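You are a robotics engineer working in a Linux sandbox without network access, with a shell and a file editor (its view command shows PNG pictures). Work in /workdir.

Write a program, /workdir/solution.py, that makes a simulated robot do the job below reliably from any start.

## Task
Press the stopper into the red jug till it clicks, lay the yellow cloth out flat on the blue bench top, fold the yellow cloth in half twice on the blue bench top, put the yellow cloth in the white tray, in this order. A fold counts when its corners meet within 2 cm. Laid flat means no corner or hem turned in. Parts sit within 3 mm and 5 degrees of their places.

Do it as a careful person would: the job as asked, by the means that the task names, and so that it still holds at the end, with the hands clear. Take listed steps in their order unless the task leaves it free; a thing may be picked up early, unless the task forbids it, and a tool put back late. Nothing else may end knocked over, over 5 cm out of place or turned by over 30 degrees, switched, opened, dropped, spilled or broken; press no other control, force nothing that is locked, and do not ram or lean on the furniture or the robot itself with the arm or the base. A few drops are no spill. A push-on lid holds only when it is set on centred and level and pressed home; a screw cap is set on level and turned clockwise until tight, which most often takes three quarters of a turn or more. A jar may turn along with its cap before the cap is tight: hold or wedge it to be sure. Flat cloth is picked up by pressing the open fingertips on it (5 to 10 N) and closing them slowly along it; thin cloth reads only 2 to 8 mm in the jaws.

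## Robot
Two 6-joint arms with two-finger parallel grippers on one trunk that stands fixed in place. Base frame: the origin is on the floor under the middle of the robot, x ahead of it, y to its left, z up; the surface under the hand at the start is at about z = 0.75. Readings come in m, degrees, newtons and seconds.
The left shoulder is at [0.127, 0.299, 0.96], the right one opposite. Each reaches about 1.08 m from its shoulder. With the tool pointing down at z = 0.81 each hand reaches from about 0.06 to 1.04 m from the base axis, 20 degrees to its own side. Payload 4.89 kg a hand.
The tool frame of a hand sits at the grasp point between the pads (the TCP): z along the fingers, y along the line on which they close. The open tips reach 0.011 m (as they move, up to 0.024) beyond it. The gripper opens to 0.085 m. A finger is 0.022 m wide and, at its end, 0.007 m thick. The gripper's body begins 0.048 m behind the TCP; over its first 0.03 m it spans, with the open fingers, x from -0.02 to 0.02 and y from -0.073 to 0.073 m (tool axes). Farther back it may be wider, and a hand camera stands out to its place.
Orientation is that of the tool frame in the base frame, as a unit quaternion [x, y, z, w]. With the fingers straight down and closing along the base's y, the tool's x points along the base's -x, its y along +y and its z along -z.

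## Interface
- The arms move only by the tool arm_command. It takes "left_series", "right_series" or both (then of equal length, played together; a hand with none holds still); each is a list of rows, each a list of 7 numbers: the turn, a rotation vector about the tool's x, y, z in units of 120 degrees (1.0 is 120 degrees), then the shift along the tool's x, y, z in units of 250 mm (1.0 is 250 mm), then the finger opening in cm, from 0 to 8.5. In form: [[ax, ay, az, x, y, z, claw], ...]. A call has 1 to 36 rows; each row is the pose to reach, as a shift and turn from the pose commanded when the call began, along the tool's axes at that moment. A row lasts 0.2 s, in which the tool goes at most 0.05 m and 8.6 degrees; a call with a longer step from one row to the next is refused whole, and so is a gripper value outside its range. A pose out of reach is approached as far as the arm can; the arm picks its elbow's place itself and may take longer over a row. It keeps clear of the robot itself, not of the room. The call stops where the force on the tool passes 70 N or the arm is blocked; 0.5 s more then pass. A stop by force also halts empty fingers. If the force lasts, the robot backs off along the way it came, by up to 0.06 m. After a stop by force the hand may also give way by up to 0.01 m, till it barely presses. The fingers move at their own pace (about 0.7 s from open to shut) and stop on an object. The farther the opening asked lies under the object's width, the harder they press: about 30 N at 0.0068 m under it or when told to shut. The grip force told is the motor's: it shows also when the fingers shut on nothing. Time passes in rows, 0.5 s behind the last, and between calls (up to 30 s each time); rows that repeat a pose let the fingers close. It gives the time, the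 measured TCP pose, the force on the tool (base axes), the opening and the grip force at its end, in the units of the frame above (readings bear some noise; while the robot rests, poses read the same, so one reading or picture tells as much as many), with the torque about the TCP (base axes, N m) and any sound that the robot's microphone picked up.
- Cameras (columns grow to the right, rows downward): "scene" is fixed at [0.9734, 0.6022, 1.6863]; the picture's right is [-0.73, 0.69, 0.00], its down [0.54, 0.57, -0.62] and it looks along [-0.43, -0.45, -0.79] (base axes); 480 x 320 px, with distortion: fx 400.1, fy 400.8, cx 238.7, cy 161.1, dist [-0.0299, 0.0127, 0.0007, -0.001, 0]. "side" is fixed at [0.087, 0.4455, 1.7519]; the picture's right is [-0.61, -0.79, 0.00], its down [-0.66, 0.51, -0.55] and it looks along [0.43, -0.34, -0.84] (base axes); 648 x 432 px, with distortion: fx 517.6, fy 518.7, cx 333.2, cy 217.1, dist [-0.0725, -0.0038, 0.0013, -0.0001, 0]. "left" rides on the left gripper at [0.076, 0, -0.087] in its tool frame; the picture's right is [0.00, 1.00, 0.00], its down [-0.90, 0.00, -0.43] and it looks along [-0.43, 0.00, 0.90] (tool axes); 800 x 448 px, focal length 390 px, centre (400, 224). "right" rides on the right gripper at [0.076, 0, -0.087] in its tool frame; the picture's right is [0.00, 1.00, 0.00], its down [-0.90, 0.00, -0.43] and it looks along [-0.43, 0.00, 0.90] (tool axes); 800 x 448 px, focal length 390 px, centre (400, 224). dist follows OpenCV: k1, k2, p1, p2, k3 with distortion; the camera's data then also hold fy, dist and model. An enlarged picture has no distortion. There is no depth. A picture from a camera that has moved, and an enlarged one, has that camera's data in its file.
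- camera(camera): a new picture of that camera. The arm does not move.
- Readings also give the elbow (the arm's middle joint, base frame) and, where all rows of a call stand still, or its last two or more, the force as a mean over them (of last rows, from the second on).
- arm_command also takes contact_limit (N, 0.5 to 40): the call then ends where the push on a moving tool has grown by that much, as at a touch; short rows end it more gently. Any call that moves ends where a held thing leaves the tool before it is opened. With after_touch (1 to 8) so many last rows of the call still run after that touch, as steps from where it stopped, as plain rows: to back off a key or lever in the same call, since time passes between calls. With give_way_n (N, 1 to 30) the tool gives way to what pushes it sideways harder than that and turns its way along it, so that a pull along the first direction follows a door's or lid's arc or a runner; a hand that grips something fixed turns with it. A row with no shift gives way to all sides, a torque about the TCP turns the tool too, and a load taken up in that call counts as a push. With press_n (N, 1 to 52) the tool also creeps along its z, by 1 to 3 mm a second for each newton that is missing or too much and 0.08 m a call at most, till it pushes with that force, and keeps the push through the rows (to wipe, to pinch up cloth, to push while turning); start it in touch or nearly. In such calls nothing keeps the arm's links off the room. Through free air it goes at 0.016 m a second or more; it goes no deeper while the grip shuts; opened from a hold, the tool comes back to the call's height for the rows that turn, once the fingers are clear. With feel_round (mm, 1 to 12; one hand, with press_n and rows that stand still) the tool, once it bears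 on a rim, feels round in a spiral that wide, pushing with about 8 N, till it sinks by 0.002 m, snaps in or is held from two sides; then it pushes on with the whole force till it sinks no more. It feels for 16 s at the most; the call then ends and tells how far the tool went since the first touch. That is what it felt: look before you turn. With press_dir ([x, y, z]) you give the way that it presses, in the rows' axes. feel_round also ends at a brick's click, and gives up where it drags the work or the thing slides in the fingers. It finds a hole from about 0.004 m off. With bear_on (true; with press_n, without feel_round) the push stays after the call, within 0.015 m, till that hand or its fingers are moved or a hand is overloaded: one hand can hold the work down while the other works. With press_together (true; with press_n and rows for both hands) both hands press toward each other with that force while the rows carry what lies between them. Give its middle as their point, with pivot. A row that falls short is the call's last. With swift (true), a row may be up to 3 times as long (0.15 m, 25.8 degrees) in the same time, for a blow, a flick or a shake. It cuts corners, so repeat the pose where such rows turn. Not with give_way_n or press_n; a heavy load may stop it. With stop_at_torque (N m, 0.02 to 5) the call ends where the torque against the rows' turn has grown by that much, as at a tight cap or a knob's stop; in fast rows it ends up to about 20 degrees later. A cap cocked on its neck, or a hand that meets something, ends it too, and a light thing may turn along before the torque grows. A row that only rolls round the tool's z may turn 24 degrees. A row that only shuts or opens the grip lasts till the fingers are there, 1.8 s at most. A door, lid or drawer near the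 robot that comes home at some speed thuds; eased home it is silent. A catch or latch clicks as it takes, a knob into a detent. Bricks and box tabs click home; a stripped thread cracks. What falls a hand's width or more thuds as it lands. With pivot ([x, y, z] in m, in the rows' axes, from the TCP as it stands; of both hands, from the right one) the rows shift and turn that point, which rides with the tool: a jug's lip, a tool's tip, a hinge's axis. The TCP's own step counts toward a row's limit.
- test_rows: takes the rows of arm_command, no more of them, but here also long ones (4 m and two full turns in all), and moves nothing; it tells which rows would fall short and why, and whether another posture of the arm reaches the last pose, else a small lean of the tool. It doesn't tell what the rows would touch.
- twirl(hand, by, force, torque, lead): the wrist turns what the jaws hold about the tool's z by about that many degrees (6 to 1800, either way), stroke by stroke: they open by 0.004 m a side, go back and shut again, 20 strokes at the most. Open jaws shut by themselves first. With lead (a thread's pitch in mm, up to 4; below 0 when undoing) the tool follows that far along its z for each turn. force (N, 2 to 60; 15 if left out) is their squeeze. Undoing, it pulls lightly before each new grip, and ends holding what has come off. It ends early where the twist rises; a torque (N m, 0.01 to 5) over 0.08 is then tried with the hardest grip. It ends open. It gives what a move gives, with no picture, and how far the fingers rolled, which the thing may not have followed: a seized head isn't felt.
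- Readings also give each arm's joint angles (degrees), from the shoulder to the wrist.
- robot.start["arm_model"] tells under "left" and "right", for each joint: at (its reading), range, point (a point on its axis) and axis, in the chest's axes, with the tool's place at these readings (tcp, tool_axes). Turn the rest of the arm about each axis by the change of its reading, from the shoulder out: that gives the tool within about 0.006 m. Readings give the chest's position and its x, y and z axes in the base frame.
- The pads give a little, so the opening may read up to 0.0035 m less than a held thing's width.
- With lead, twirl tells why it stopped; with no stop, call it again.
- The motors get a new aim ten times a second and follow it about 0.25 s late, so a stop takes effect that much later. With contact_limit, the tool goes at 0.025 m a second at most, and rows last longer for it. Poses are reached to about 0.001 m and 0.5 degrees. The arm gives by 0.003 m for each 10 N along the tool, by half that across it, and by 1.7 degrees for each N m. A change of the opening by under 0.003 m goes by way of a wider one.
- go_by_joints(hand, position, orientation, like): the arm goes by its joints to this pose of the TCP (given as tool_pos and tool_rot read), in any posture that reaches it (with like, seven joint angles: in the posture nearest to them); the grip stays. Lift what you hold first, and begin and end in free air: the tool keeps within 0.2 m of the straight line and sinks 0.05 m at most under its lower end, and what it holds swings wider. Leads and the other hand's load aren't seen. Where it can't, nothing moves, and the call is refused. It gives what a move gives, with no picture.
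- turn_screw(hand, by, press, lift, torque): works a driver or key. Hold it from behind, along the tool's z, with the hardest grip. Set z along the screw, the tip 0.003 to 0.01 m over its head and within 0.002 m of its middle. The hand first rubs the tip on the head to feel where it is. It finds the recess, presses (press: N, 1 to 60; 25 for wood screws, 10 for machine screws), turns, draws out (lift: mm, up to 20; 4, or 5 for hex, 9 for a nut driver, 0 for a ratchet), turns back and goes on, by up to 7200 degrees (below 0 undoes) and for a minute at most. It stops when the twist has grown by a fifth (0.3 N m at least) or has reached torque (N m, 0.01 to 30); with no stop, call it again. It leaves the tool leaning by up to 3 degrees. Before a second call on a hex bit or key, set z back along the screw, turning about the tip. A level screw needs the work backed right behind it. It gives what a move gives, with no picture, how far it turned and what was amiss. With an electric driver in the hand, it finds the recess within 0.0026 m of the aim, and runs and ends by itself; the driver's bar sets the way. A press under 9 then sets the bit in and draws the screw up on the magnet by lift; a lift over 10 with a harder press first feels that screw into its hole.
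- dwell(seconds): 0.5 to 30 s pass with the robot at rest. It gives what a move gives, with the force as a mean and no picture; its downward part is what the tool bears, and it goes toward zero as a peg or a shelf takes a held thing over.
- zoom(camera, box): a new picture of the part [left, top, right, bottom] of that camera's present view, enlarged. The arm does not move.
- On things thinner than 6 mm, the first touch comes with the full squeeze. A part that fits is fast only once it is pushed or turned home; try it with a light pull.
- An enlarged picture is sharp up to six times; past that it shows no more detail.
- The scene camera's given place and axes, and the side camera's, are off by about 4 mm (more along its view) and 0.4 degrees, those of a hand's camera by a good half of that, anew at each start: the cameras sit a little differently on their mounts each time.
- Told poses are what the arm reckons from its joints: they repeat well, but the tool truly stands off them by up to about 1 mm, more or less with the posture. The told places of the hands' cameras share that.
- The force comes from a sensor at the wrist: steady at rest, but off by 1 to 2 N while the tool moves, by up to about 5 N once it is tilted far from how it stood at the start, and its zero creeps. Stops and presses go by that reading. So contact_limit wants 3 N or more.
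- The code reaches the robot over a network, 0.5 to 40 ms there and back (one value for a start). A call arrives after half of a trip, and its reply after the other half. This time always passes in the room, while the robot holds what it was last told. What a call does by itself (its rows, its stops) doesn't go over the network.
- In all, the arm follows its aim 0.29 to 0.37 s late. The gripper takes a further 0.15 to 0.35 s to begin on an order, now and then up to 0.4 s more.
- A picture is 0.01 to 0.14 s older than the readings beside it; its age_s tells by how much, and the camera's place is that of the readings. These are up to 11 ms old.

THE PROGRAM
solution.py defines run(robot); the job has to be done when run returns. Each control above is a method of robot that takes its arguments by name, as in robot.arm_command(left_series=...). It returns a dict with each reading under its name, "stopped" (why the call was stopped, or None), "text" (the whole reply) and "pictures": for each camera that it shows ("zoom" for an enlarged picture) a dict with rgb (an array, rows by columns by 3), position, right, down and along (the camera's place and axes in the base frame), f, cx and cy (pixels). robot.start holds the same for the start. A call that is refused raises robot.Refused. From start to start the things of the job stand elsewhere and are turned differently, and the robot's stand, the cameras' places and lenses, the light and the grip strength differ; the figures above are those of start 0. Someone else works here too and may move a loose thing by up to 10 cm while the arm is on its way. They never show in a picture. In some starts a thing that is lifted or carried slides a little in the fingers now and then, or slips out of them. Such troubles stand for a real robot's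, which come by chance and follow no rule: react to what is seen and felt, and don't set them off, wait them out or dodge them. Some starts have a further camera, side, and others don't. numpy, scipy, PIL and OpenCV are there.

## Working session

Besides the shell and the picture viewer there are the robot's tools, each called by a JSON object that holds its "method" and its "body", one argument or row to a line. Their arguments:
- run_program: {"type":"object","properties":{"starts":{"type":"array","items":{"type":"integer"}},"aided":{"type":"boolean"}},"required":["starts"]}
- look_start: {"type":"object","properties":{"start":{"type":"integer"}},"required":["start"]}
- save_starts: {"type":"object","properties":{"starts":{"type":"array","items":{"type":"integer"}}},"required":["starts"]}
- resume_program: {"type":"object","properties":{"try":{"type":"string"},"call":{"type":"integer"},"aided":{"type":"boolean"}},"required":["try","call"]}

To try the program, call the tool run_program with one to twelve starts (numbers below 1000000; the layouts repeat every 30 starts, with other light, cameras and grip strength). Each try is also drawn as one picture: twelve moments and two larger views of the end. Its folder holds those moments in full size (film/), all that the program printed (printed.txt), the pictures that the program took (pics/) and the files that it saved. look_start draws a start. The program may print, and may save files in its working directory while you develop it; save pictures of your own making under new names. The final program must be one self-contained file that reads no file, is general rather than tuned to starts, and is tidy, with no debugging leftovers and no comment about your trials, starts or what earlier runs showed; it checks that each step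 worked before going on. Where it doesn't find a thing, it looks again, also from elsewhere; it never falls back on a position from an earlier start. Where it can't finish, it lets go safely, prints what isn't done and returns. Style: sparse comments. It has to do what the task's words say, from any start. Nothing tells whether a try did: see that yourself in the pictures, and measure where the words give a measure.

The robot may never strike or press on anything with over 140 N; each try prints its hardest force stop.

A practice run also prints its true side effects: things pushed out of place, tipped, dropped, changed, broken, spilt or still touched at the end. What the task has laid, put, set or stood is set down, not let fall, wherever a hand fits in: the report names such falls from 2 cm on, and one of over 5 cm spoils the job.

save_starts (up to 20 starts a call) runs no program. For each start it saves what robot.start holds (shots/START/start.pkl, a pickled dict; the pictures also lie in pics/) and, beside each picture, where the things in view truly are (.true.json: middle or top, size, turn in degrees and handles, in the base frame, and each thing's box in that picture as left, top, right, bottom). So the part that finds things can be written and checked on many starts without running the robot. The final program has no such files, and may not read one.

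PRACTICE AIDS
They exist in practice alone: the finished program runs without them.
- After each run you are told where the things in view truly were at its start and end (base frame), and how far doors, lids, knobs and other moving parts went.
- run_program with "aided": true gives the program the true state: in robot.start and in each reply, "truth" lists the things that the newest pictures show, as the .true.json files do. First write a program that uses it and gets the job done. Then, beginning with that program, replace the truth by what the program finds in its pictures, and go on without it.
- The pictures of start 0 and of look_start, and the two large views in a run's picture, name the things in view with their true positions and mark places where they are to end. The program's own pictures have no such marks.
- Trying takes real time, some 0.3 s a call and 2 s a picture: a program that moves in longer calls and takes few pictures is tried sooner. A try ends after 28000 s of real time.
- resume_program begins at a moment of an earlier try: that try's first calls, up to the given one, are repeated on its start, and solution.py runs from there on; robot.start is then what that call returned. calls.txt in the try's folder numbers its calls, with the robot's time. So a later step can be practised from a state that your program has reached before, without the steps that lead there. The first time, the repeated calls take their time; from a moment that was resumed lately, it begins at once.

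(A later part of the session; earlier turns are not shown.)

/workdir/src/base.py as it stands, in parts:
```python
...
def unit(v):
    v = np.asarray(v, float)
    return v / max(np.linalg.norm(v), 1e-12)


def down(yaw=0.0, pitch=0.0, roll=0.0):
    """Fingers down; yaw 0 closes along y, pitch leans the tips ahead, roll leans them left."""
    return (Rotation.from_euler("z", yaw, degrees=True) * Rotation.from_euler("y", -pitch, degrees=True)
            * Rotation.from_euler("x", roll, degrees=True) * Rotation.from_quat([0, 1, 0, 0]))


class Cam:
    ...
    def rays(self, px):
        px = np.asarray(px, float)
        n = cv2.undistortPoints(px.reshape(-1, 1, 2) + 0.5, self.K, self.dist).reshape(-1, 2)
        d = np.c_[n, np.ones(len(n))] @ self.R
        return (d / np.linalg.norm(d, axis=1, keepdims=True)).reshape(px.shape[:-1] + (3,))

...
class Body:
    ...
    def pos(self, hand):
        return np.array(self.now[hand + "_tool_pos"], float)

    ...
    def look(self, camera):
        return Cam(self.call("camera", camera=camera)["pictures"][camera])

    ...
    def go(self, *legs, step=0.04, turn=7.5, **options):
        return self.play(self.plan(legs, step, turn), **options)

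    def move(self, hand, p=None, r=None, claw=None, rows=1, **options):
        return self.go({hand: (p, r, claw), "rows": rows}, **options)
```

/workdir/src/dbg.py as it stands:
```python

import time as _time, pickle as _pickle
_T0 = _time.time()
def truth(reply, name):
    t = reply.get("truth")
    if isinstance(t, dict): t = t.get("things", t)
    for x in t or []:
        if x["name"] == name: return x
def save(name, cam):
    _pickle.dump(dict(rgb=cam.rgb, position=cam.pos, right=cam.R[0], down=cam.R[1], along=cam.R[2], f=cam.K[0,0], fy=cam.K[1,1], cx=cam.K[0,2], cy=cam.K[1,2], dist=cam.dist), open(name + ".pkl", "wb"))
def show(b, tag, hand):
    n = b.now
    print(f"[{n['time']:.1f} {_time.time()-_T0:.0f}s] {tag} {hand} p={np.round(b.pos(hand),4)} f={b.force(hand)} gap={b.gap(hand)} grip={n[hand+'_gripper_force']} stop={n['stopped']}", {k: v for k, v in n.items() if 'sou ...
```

View /workdir/v/a.jpg

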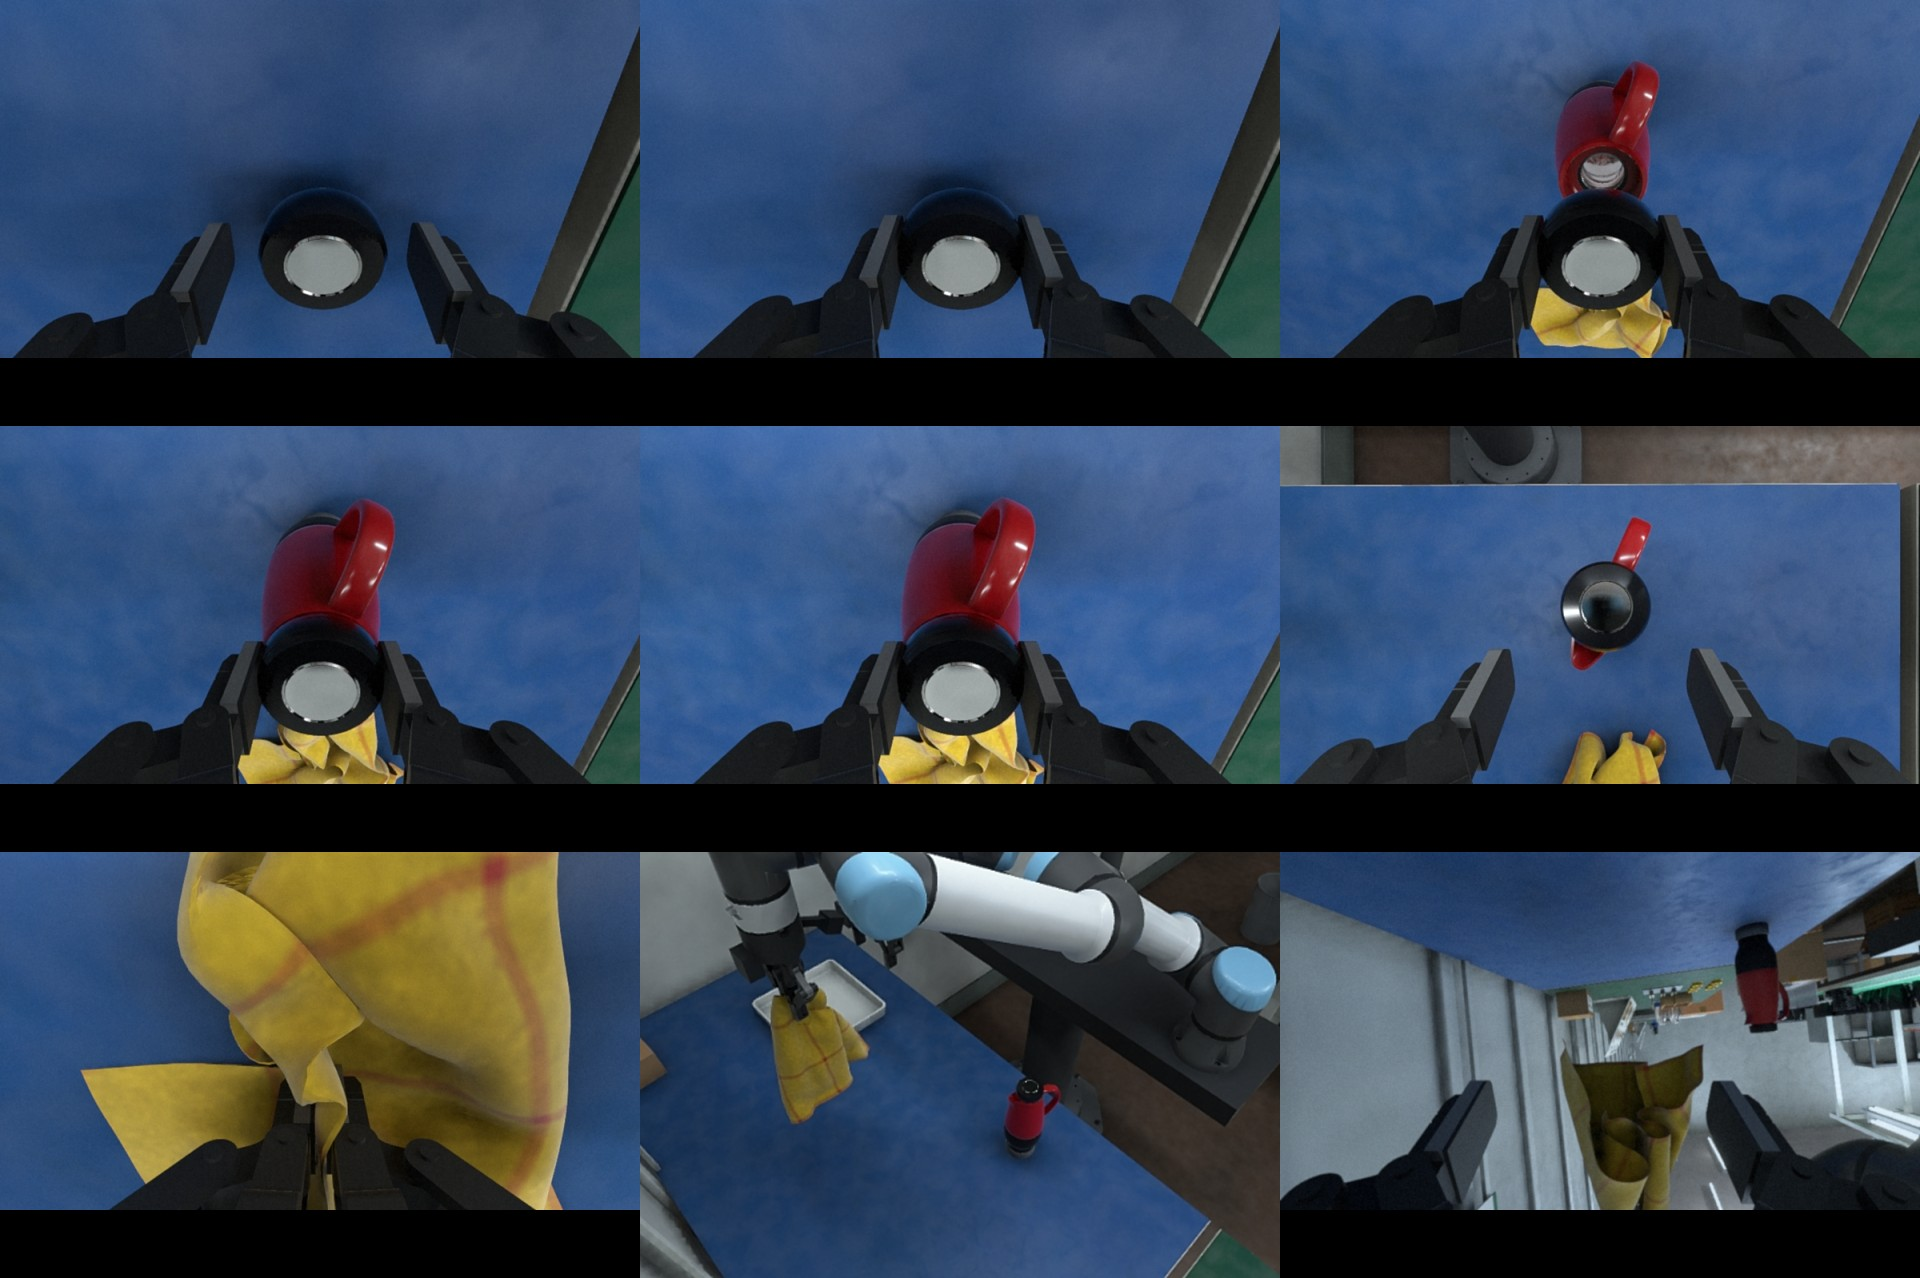

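View /workdir/runs/004_start0/film.png

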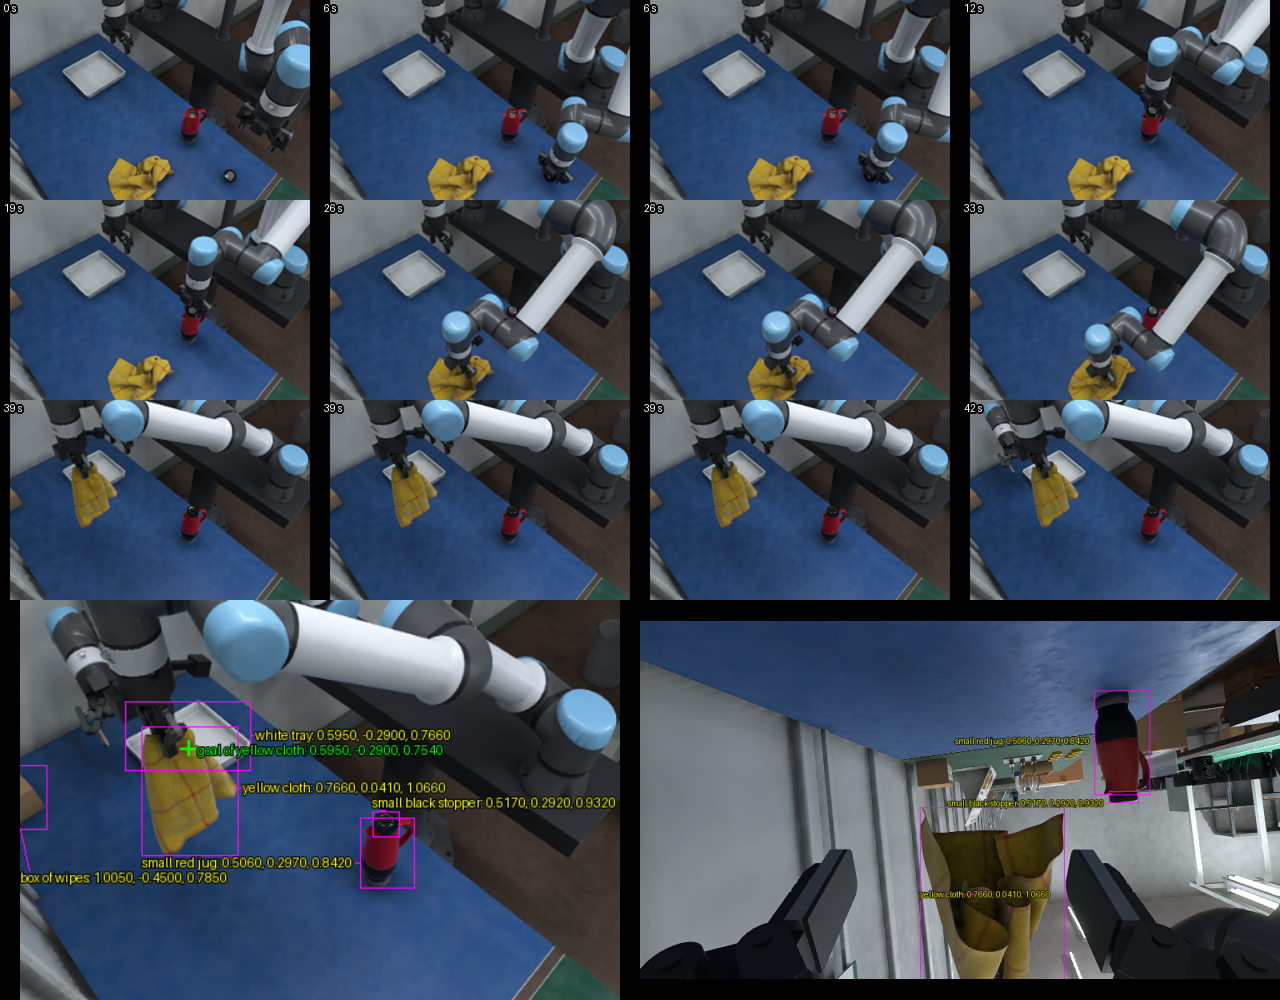

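```bash
cd /workdir; cat > src/arm.py <<'EOF'


class Arm:
    """Joint model of one arm, for reach and clearance checks."""

    def __init__(self, start, hand):
        m = start["arm_model"][hand]
        chest, axes = np.array(start["chest position"]), np.array(start["chest axes"])
        self.keep = [i for i, r in enumerate(m["range"]) if r[1] > r[0]]
        self.at = np.radians(m["at"])[self.keep]
        self.range = np.radians(m["range"])[self.keep]
        self.point = np.array(m["point"])[self.keep] @ axes + chest
        self.axis = np.array([unit(a) for a in np.array(m["axis"])[self.keep] @ axes])
        self.tcp = np.array(m["tcp"]) @ axes + chest
        self.tool = Rotation.from_quat(start[hand + "_tool_rot"]).as_matrix()
        self.cross = np.array([np.cross(np.eye(3), a) for a in self.axis])

    def forward(self, q):
        R, t = np.eye(3), np.zeros(3)
        points, axes = [], []
        for p, a, K, d in zip(self.point, self.axis, self.cross, q - self.at):
            points.append(R @ p + t)
            axes.append(R @ a)
            R = R @ (np.eye(3) + np.sin(d) * K + (1 - np.cos(d)) * K @ K)
            t = points[-1] - R @ p
        return R @ self.tcp + t, R @ self.tool, np.array(points), np.array(axes)

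    def solve(self, p, r, q):
        goal = r.as_matrix()
        for _ in range(40):
            tcp, R, points, axes = self.forward(q)
            err = np.r_[p - tcp, 0.3 * cv2.Rodrigues(goal @ R.T)[0].ravel()]
            if np.linalg.norm(err) < 5e-4:
                return q
            J = np.vstack([np.cross(axes, tcp - points).T, 0.3 * axes.T])
            dq = J.T @ np.linalg.solve(J @ J.T + 1e-4 * np.eye(6), err)
            q = np.clip(q + dq * min(1, 0.4 / np.abs(dq).max()), self.range[:, 0], self.range[:, 1])
        return None
EOF
cat > lib.py <<'EOF'
import pickle, cv2, numpy as np, glob, json, os, sys
exec(open('/workdir/src/base.py').read()); exec(open('/workdir/src/arm.py').read())
def load(p): return Cam(pickle.load(open(p,'rb')))
def start(s): return pickle.load(open(f'/workdir/shots/{s}/start.pkl','rb'))
def things(s):
    T={}
    for f in glob.glob(f'/workdir/shots/{s}/pics/*.true.json'):
        for t in json.load(open(f))['things']: T[t['name']]=t
    return T
def tri(cs,ps):
    A=np.zeros((3,3));b=np.zeros(3)
    for c,p in zip(cs,ps):
        r=c.rays(np.array(p,float)); M=np.eye(3)-np.outer(r,r); A+=M;b+=M@c.pos
    return np.linalg.solve(A,b)
def mont(ims, cols, out='/workdir/v/a.jpg', w=None, labels=None):
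    ims=[i if i.ndim==3 else np.dstack([i]*3) for i in ims]
    if w: ims=[cv2.resize(i,(w,int(i.shape[0]*w/i.shape[1])),interpolation=cv2.INTER_AREA if i.shape[1]>w else cv2.INTER_CUBIC) for i in ims]
    H=max(i.shape[0] for i in ims); W=max(i.shape[1] for i in ims)
    rows=(len(ims)+cols-1)//cols
    M=np.zeros((rows*H,cols*W,3),np.uint8)
    for k,i in enumerate(ims):
        i=np.ascontiguousarray(i).copy()
        if labels: cv2.putText(i,str(labels[k]),(4,16),0,0.5,(255,255,255),1,cv2.LINE_AA)
        M[k//cols*H:k//cols*H+i.shape[0],k%cols*W:k%cols*W+i.shape[1]]=i
    cv2.imwrite(out,M[:,:,::-1],[cv2.IMWRITE_JPEG_QUALITY,90])
EOF
python3 -c "
from lib import *
np.set_printoptions(precision=3,suppress=True)
d=start(0); a=Arm(d,'right')
for f in np.linspace(0.7,1,4):
    r=down(0)*Rotation.from_rotvec((down(0).inv()*down(90,70)).as_rotvec()*f)
    p=np.array(d['right_tool_pos'])*(1-f)+f*np.array([0.77,-0.25,0.95])
    q=a.solve(p,r,a.at); print(f,p,np.degrees(q)); print(a.forward(q)[2])
print(Arm(d,'left').solve(np.array([0.77,0.05,1.15]),down(0),Arm(d,'left').at))
ims=[]
for s in [0,8,12,21,28,7]:
    d=start(s); ims.append(d['pictures']['side']['rgb'])
mont(ims,3)
"
```

```text
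0.7 [ 0.706 -0.195  0.982] [ -8.912  23.179 103.434 135.141  38.845 -63.298]
[[ 0.06  -0.42   0.96 ]
 [ 0.081 -0.284  0.96 ]
 [ 0.226 -0.439  1.351]
 [ 0.537 -0.488  1.117]
 [ 0.557 -0.362  1.117]
 [ 0.676 -0.302  1.07 ]]
0.7999999999999999 [ 0.727 -0.213  0.971] [-11.87   28.021  98.545 124.835  31.819 -81.169]
[[ 0.06  -0.42   0.96 ]
 [ 0.088 -0.285  0.96 ]
 [ 0.257 -0.454  1.335]
 [ 0.565 -0.519  1.102]
 [ 0.591 -0.395  1.102]
 [ 0.705 -0.332  1.046]]
0.9 [ 0.749 -0.232  0.961] [ -14.025   33.497   90.601  107.037   26.926 -103.371]
[[ 0.06  -0.42   0.96 ]
 [ 0.093 -0.286  0.96 ]
 [ 0.289 -0.47   1.314]
 [ 0.604 -0.549  1.095]
 [ 0.635 -0.426  1.095]
 [ 0.736 -0.359  1.022]]
1.0 [ 0.77 -0.25  0.95] [ -15.453   40.643   78.459   82.811   25.072 -129.013]
[[ 0.06  -0.42   0.96 ]
 [ 0.097 -0.287  0.96 ]
 [ 0.329 -0.487  1.283]
 [ 0.659 -0.578  1.092]
 [ 0.692 -0.456  1.092]
 [ 0.77  -0.384  0.998]]
[0.312 0.921 0.188 1.109 1.571 0.312]
```

View /workdir/v/a.jpg

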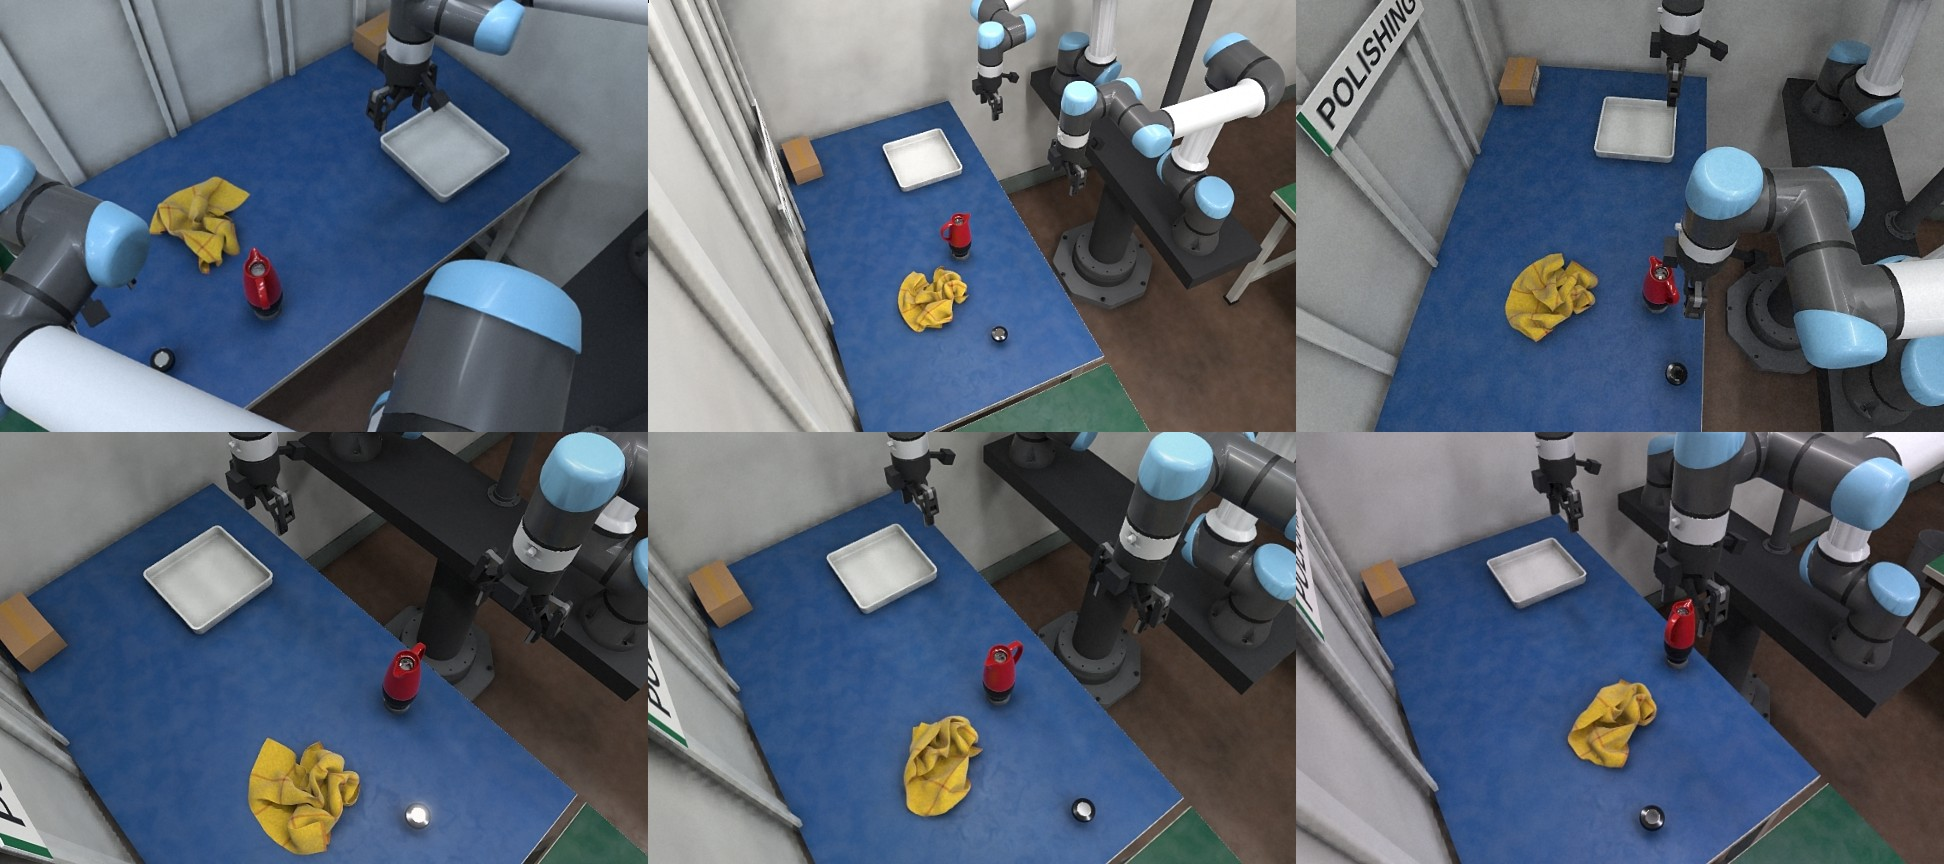

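```bash
cd /workdir; cat > src/e1.py <<'EOF'

def top(b, H, x, y, z=1.05):
    b.move(H, [x + 0.035, y, z], down(0, -25.5), 8.5)
    return b.look(H)

def run(robot):
    b = Body(robot)
    H = "left"
    cl = truth(robot.start, "yellow cloth"); bench = truth(robot.start, "blue bench top")["top"]
    k = np.array(cl["centre"]); C = np.array(cl["own_corners"])
    mode = int(round(k[0] * 1000)) % 2
    save("a", top(b, H, k[0], k[1]))
    c = C[3]; d = unit((k - c)[:2]); yaw = np.degrees(np.arctan2(d[1], d[0]))
    if mode: yaw += 90
    yaw = (yaw + 90) % 180 - 90
    g = c[:2] + d * (0.012 if mode else 0.028)
    print("mode", mode, yaw)
    b.go({H: ([*g, 1.0], down(yaw), 4.0)}, {H: ([*g, 0.79],)}); show(b, "pre", H)
    b.move(H, [*g, 0.76], step=0.005, contact_limit=4); show(b, "touch", H); save("b", b.look(H))
    b.go({H: (None, None, 0.0), "rows": 8, "ease": True}, press_n=7); show(b, "pinch", H); save("c", b.look(H))
    b.move(H, [*g, 0.82], step=0.02); show(b, "lift", H); save("d", b.look(H))
    b.go({H: ([k[0], k[1], 1.15],)}, {H: ([0.7, 0.1, 1.3], down(0))}); show(b, "up", H)
    b.move("right", [0.7, -0.2, 1.05], down(90, 45)); 
    save("e", b.look("right")); save("f", b.look("scene")); print(truth(b.now, "yellow cloth"), b.pos(H))
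    b.move("right", [0.55, -0.25, 1.1], down(0))
    x = min(bench[0] + 0.15, 0.88)
    b.go({H: ([x, -0.1 + bench[1], 1.18],)}, {H: ([x, 0.32 + bench[1], 0.79],), "step": 0.025}); show(b, "laid", H)
    b.move(H, claw=4.0)
    b.move(H, b.pos(H) + [0, 0, 0.25])
    save("g", top(b, H, x, 0.1 + bench[1])); print(truth(b.now, "yellow cloth")); show(b, "end", H)
EOF
cat src/base.py src/arm.py src/dbg.py src/e1.py > solution.py
```

```text
(no output)
```

{"method": "run_program", "body": {
  "starts": [0,1,9,11],
  "aided": true
}}

```text
start 0: the program ran to its end; ended at 28 s after 19 calls; force stops 0; side effects: none; picture: runs/005_start0/film.png
truly, at the start (base frame, m): small red jug middle [0.506, 0.297, 0.842], turned -24.0 degrees; small black stopper middle [0.536, 0.52, 0.77], turned 71.0 degrees; yellow cloth middle [0.77, 0.302, 0.77], its own corners [[0.662, 0.349, 0.751], [0.74, 0.239, 0.751], [0.785, 0.164, 0.751], [0.836, 0.409, 0.753]], 33% lying open; blue bench top top [0.725, 0.03, 0.75], turned -90.0 degrees; tray top [0.595, -0.29, 0.754], turned -90.0 degrees; white tray middle [0.595, -0.29, 0.766], turned -90.0 degrees
truly, at the end (base frame, m): small red jug middle [0.506, 0.297, 0.842], turned -24.0 degrees; small black stopper middle [0.536, 0.52, 0.77], turned 71.0 degrees; yellow cloth middle [0.708, 0.13, 0.769], its own corners [[0.68, 0.129, 0.751], [0.607, 0.188, 0.751], [0.706, 0.113, 0.757], [0.862, 0.091, 0.753]], 27% lying open; blue bench top top [0.725, 0.03, 0.75], turned -90.0 degrees; tray top [0.595, -0.29, 0.754], turned -90.0 degrees; white tray middle [0.595, -0.29, 0.766], turned -90.0 degrees
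mode 0 58.332783570563834
[6.4 5s] pre left p=[0.8202 0.3856 0.7901] f=[-0.3  0.   0.3] gap=0.0404 grip=0.1 stop=None {}
[8.2 10s] touch left p=[0.8216 0.385  0.7748] f=[-1.   0.   0.9] gap=0.0404 grip=0.3 stop=stopped in row 6 (left hand): the force on the tool changed by as much as was asked; the commanded pose now lies on the row's line, as far along as the tool got {}
[11.7 19s] pinch left p=[0.8215 0.3854 0.7763] f=[0.5 0.7 5.9] gap=0.0032 grip=29.7 stop=None {}
[12.9 23s] lift left p=[0.8207 0.3852 0.8163] f=[-0.4  0.6 -0.3] gap=0.0032 grip=29.8 stop=None {}
[16.8 38s] up left p=[0.7083 0.1294 1.2773] f=[-0.3  1.  -0.7] gap=0.0032 grip=29.7 stop=None {}
{'name': 'yellow cloth', 'centre': [0.682, 0.123, 1.14], 'corners': [[0.759, 0.176, 1.084], [0.645, 0.19, 1.005], [0.612, 0.102, 0.996], [0.699, 0.029, 1.053]], 'top_z': 1.281, 'own_corners': [[0.677, 0.135, 1.069], [0.62, 0.154, 0.955], [0.669, 0.12, 1.022], [0.727, 0.122, 1.203]], 'lies_open': 0.15} [0.7085 0.1297 1.2774]
[24.6 62s] laid left p=[0.7119 0.1236 1.2721] f=[0.  0.6 0.7] gap=0.0032 grip=29.7 stop=None {}
{'name': 'yellow cloth', 'centre': [0.708, 0.13, 0.769], 'corners': [[0.862, 0.091, 0.753], [0.773, 0.18, 0.771], [0.607, 0.188, 0.751], [0.673, 0.03, 0.751]], 'top_z': 0.819, 'own_corners': [[0.68, 0.129, 0.751], [0.607, 0.188, 0.751], [0.706, 0.113, 0.757], [0.862, 0.091, 0.753]], 'lies_open': 0.27}
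[28.5 69s] end left p=[0.7185 0.1248 1.2636] f=[-0.5  0.5  0.6] gap=0.0852 grip=0.1 stop=None {}

start 1: the program ran to its end; ended at 34 s after 19 calls; force stops 0; side effects: none; picture: runs/005_start1/film.png
truly, at the start (base frame, m): small red jug middle [0.47, 0.28, 0.842], turned -116.0 degrees; small black stopper middle [0.397, 0.397, 0.77], turned -97.0 degrees; yellow cloth middle [0.699, 0.327, 0.771], its own corners [[0.634, 0.38, 0.762], [0.683, 0.253, 0.751], [0.653, 0.251, 0.784], [0.736, 0.457, 0.751]], 25% lying open; blue bench top top [0.675, 0.03, 0.75], turned -90.0 degrees; tray top [0.545, -0.29, 0.754], turned -90.0 degrees; white tray middle [0.545, -0.29, 0.766], turned -90.0 degrees
truly, at the end (base frame, m): small red jug middle [0.47, 0.28, 0.842], turned -116.0 degrees; small black stopper middle [0.397, 0.397, 0.77], turned -97.0 degrees; yellow cloth middle [0.722, 0.116, 0.769], its own corners [[0.681, 0.156, 0.767], [0.753, 0.117, 0.751], [0.753, 0.084, 0.751], [0.656, 0.1, 0.781]], 16% lying open; blue bench top top [0.675, 0.03, 0.75], turned -90.0 degrees; tray top [0.545, -0.29, 0.754], turned -90.0 degrees; white tray middle [0.545, -0.29, 0.766], turned -90.0 degrees
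mode 1 -15.88716850276397
[6.7 6s] pre left p=[0.7316 0.4467 0.7894] f=[ 0.5 -0.4  0.7] gap=0.0403 grip=0.2 stop=None {}
[8.3 10s] touch left p=[0.732  0.4456 0.7741] f=[ 0.7 -0.3  2.1] gap=0.0403 grip=0.1 stop=stopped in row 6 (left hand): the force on the tool changed by as much as was asked; the commanded pose now lies on the row's line, as far along as the tool got {}
[17.0 27s] pinch left p=[0.7331 0.4457 0.7759] f=[-0.2 -1.3  8.9] gap=0.0012 grip=32.0 stop=None {}
[18.3 31s] lift left p=[0.732  0.4456 0.8161] f=[ 0.1 -0.5 -0.3] gap=0.0012 grip=31.6 stop=None {}
[22.2 41s] up left p=[0.6989 0.1239 1.2829] f=[ 0.4 -0.3 -0.3] gap=0.0012 grip=31.6 stop=None {}
{'name': 'yellow cloth', 'centre': [0.724, 0.123, 1.029], 'corners': [[0.808, 0.133, 0.948], [0.798, 0.19, 0.927], [0.629, 0.101, 0.936], [0.675, 0.06, 0.898]], 'top_z': 1.27, 'own_corners': [[0.703, 0.177, 0.949], [0.73, 0.123, 0.818], [0.731, 0.084, 0.964], [0.716, 0.124, 1.259]], 'lies_open': 0.13} [0.699  0.1237 1.2827]
[30.1 59s] laid left p=[0.7039 0.1149 1.2758] f=[-0.3  0.8 -0.3] gap=0.0012 grip=31.8 stop=None {}
{'name': 'yellow cloth', 'centre': [0.722, 0.116, 0.769], 'corners': [[0.818, 0.131, 0.757], [0.78, 0.191, 0.751], [0.639, 0.103, 0.751], [0.688, 0.039, 0.784]], 'top_z': 0.814, 'own_corners': [[0.681, 0.156, 0.767], [0.753, 0.117, 0.751], [0.753, 0.084, 0.751], [0.656, 0.1, 0.781]], 'lies_open': 0.16}
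[34.0 66s] end left p=[0.7129 0.1171 1.2606] f=[0.1 0.2 0.1] gap=0.0853 grip=0.1 stop=None {}

start 9: the program ran to its end; ended at 27 s after 19 calls; force stops 0; side effects: none; picture: runs/005_start9/film.png
truly, at the start (base frame, m): small red jug middle [0.456, 0.155, 0.842], turned -58.0 degrees; small black stopper middle [0.515, 0.283, 0.77], turned 6.0 degrees; yellow cloth middle [0.713, 0.253, 0.769], its own corners [[0.621, 0.269, 0.775], [0.671, 0.15, 0.77], [0.719, 0.153, 0.751], [0.721, 0.376, 0.751]], 27% lying open; blue bench top top [0.675, -0.02, 0.75], turned -90.0 degrees; tray top [0.545, -0.34, 0.754], turned -90.0 degrees; white tray middle [0.545, -0.34, 0.766], turned -90.0 degrees
truly, at the end (base frame, m): small red jug middle [0.456, 0.155, 0.842], turned -58.0 degrees; small black stopper middle [0.515, 0.283, 0.77], turned 6.0 degrees; yellow cloth middle [0.728, 0.081, 0.764], its own corners [[0.619, 0.147, 0.753], [0.739, 0.16, 0.751], [0.714, 0.083, 0.751], [0.709, -0.028, 0.779]], 33% lying open; blue bench top top [0.675, -0.02, 0.75], turned -90.0 degrees; tray top [0.545, -0.34, 0.754], turned -90.0 degrees; white tray middle [0.545, -0.34, 0.766], turned -90.0 degrees
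mode 1 -3.7213132647497673
[4.7 4s] pre left p=[0.7198 0.362  0.7899] f=[ 0.2  0.4 -0.4] gap=0.04 grip=0.0 stop=None {}
[6.3 7s] touch left p=[0.7205 0.3633 0.7755] f=[0.5 1.  0.9] gap=0.04 grip=0.0 stop=stopped in row 5 (left hand): the force on the tool changed by as much as was asked; the commanded pose now lies on the row's line, as far along as the tool got {}
[9.4 15s] pinch left p=[0.7204 0.3631 0.7764] f=[ 1.3 -0.4  6. ] gap=0.002 grip=37.6 stop=None {}
[10.7 19s] lift left p=[0.72   0.3645 0.8165] f=[-0.1 -0.1 -0.8] gap=0.002 grip=36.7 stop=None {}
[14.5 29s] up left p=[0.7008 0.1207 1.2808] f=[ 0.1  0.4 -0.8] gap=0.002 grip=36.7 stop=None {}
{'name': 'yellow cloth', 'centre': [0.72, 0.121, 1.072], 'corners': [[0.815, 0.101, 0.983], [0.781, 0.185, 0.924], [0.617, 0.15, 1.003], [0.667, 0.05, 0.976]], 'top_z': 1.27, 'own_corners': [[0.617, 0.15, 1.003], [0.731, 0.169, 0.863], [0.709, 0.114, 0.992], [0.701, 0.145, 1.24]], 'lies_open': 0.14} [0.7007 0.1212 1.2806]
[22.3 46s] laid left p=[0.705  0.1117 1.2746] f=[-0.2  0.1 -0.7] gap=0.002 grip=36.5 stop=None {}
{'name': 'yellow cloth', 'centre': [0.728, 0.081, 0.764], 'corners': [[0.787, 0.012, 0.762], [0.791, 0.19, 0.751], [0.619, 0.147, 0.753], [0.654, -0.043, 0.764]], 'top_z': 0.803, 'own_corners': [[0.619, 0.147, 0.753], [0.739, 0.16, 0.751], [0.714, 0.083, 0.751], [0.709, -0.028, 0.779]], 'lies_open': 0.33}
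[26.5 54s] end left p=[0.7087 0.1112 1.2666] f=[0.1 0.2 0. ] gap=0.0853 grip=0.1 stop=None {}

start 11: the program ran to its end; ended at 29 s after 19 calls; force stops 0; side effects: none; picture: runs/005_start11/film.png
truly, at the start (base frame, m): small red jug middle [0.513, 0.199, 0.842], turned -65.0 degrees; small black stopper middle [0.487, 0.367, 0.77], turned -93.0 degrees; yellow cloth middle [0.747, 0.283, 0.772], its own corners [[0.653, 0.308, 0.771], [0.724, 0.211, 0.751], [0.699, 0.215, 0.778], [0.764, 0.384, 0.751]], 24% lying open; blue bench top top [0.725, -0.02, 0.75], turned -90.0 degrees; tray top [0.595, -0.34, 0.754], turned -90.0 degrees; white tray middle [0.595, -0.34, 0.766], turned -90.0 degrees
truly, at the end (base frame, m): small red jug middle [0.513, 0.199, 0.842], turned -65.0 degrees; small black stopper middle [0.487, 0.367, 0.77], turned -93.0 degrees; yellow cloth middle [0.725, 0.113, 0.769], its own corners [[0.757, 0.109, 0.76], [0.659, 0.088, 0.751], [0.744, 0.161, 0.76], [0.813, 0.234, 0.752]], 22% lying open; blue bench top top [0.725, -0.02, 0.75], turned -90.0 degrees; tray top [0.595, -0.34, 0.754], turned -90.0 degrees; white tray middle [0.595, -0.34, 0.766], turned -90.0 degrees
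mode 1 -9.554289672401765
[5.2 4s] pre left p=[0.7606 0.3722 0.7906] f=[-0.1 -0.7  0.5] gap=0.0396 grip=0.1 stop=None {}
[6.9 9s] touch left p=[0.7617 0.3726 0.7747] f=[-0.2  0.8  1.7] gap=0.0401 grip=0.5 stop=stopped in row 6 (left hand): the force on the tool changed by as much as was asked; the commanded pose now lies on the row's line, as far along as the tool got {}
[11.8 21s] pinch left p=[0.7615 0.3719 0.7762] f=[ 0.1 -0.5  5.7] gap=0.0077 grip=42.0 stop=None {}
[13.1 26s] lift left p=[0.7615 0.3722 0.8165] f=[-0.3  0.5 -0.4] gap=0.0077 grip=40.6 stop=None {}
[17.1 37s] up left p=[0.7039 0.1253 1.2786] f=[0.  0.2 0.1] gap=0.0072 grip=40.8 stop=None {}
{'name': 'yellow cloth', 'centre': [0.725, 0.117, 1.071], 'corners': [[0.789, 0.068, 0.965], [0.714, 0.196, 0.991], [0.658, 0.153, 0.926], [0.748, 0.03, 0.944]], 'top_z': 1.276, 'own_corners': [[0.756, 0.136, 1.012], [0.679, 0.103, 0.865], [0.776, 0.166, 0.962], [0.722, 0.145, 1.231]], 'lies_open': 0.13} [0.7043 0.1258 1.2785]
[25.0 55s] laid left p=[0.7081 0.1183 1.2739] f=[0.1 0.7 0.1] gap=0.0072 grip=40.8 stop=None {}
{'name': 'yellow cloth', 'centre': [0.725, 0.113, 0.769], 'corners': [[0.782, 0.048, 0.752], [0.828, 0.227, 0.753], [0.643, 0.163, 0.761], [0.69, 0.043, 0.764]], 'top_z': 0.817, 'own_corners': [[0.757, 0.109, 0.76], [0.659, 0.088, 0.751], [0.744, 0.161, 0.76], [0.813, 0.234, 0.752]], 'lies_open': 0.22}
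[28.9 61s] end left p=[0.7123 0.1181 1.2677] f=[-0.5  0.8  0.6] gap=0.0847 grip=0.0 stop=None {}
```

```bash
cd /workdir; python3 -c "
from lib import *
fs=[f'runs/005_start{s}/'+n+'.pkl' for s in (0,1,9,11) for n in 'b c d e'.split()]
mont([load(f).rgb for f in fs],4,w=480)
"; grep -A3 -B1 "laid" runs/005_start1/printed.txt | cut -c1-200 | head
```

```text
{'name': 'yellow cloth', 'centre': [0.724, 0.123, 1.029], 'corners': [[0.808, 0.133, 0.948], [0.798, 0.19, 0.927], [0.629, 0.101, 0.936], [0.675, 0.06, 0.898]], 'top_z': 1.27, 'own_corners': [[0.703, 
[30.1 59s] laid left p=[0.7039 0.1149 1.2758] f=[-0.3  0.8 -0.3] gap=0.0012 grip=31.8 stop=None {}
{'name': 'yellow cloth', 'centre': [0.722, 0.116, 0.769], 'corners': [[0.818, 0.131, 0.757], [0.78, 0.191, 0.751], [0.639, 0.103, 0.751], [0.688, 0.039, 0.784]], 'top_z': 0.814, 'own_corners': [[0.681
[34.0 66s] end left p=[0.7129 0.1171 1.2606] f=[0.1 0.2 0.1] gap=0.0853 grip=0.1 stop=None {}
```

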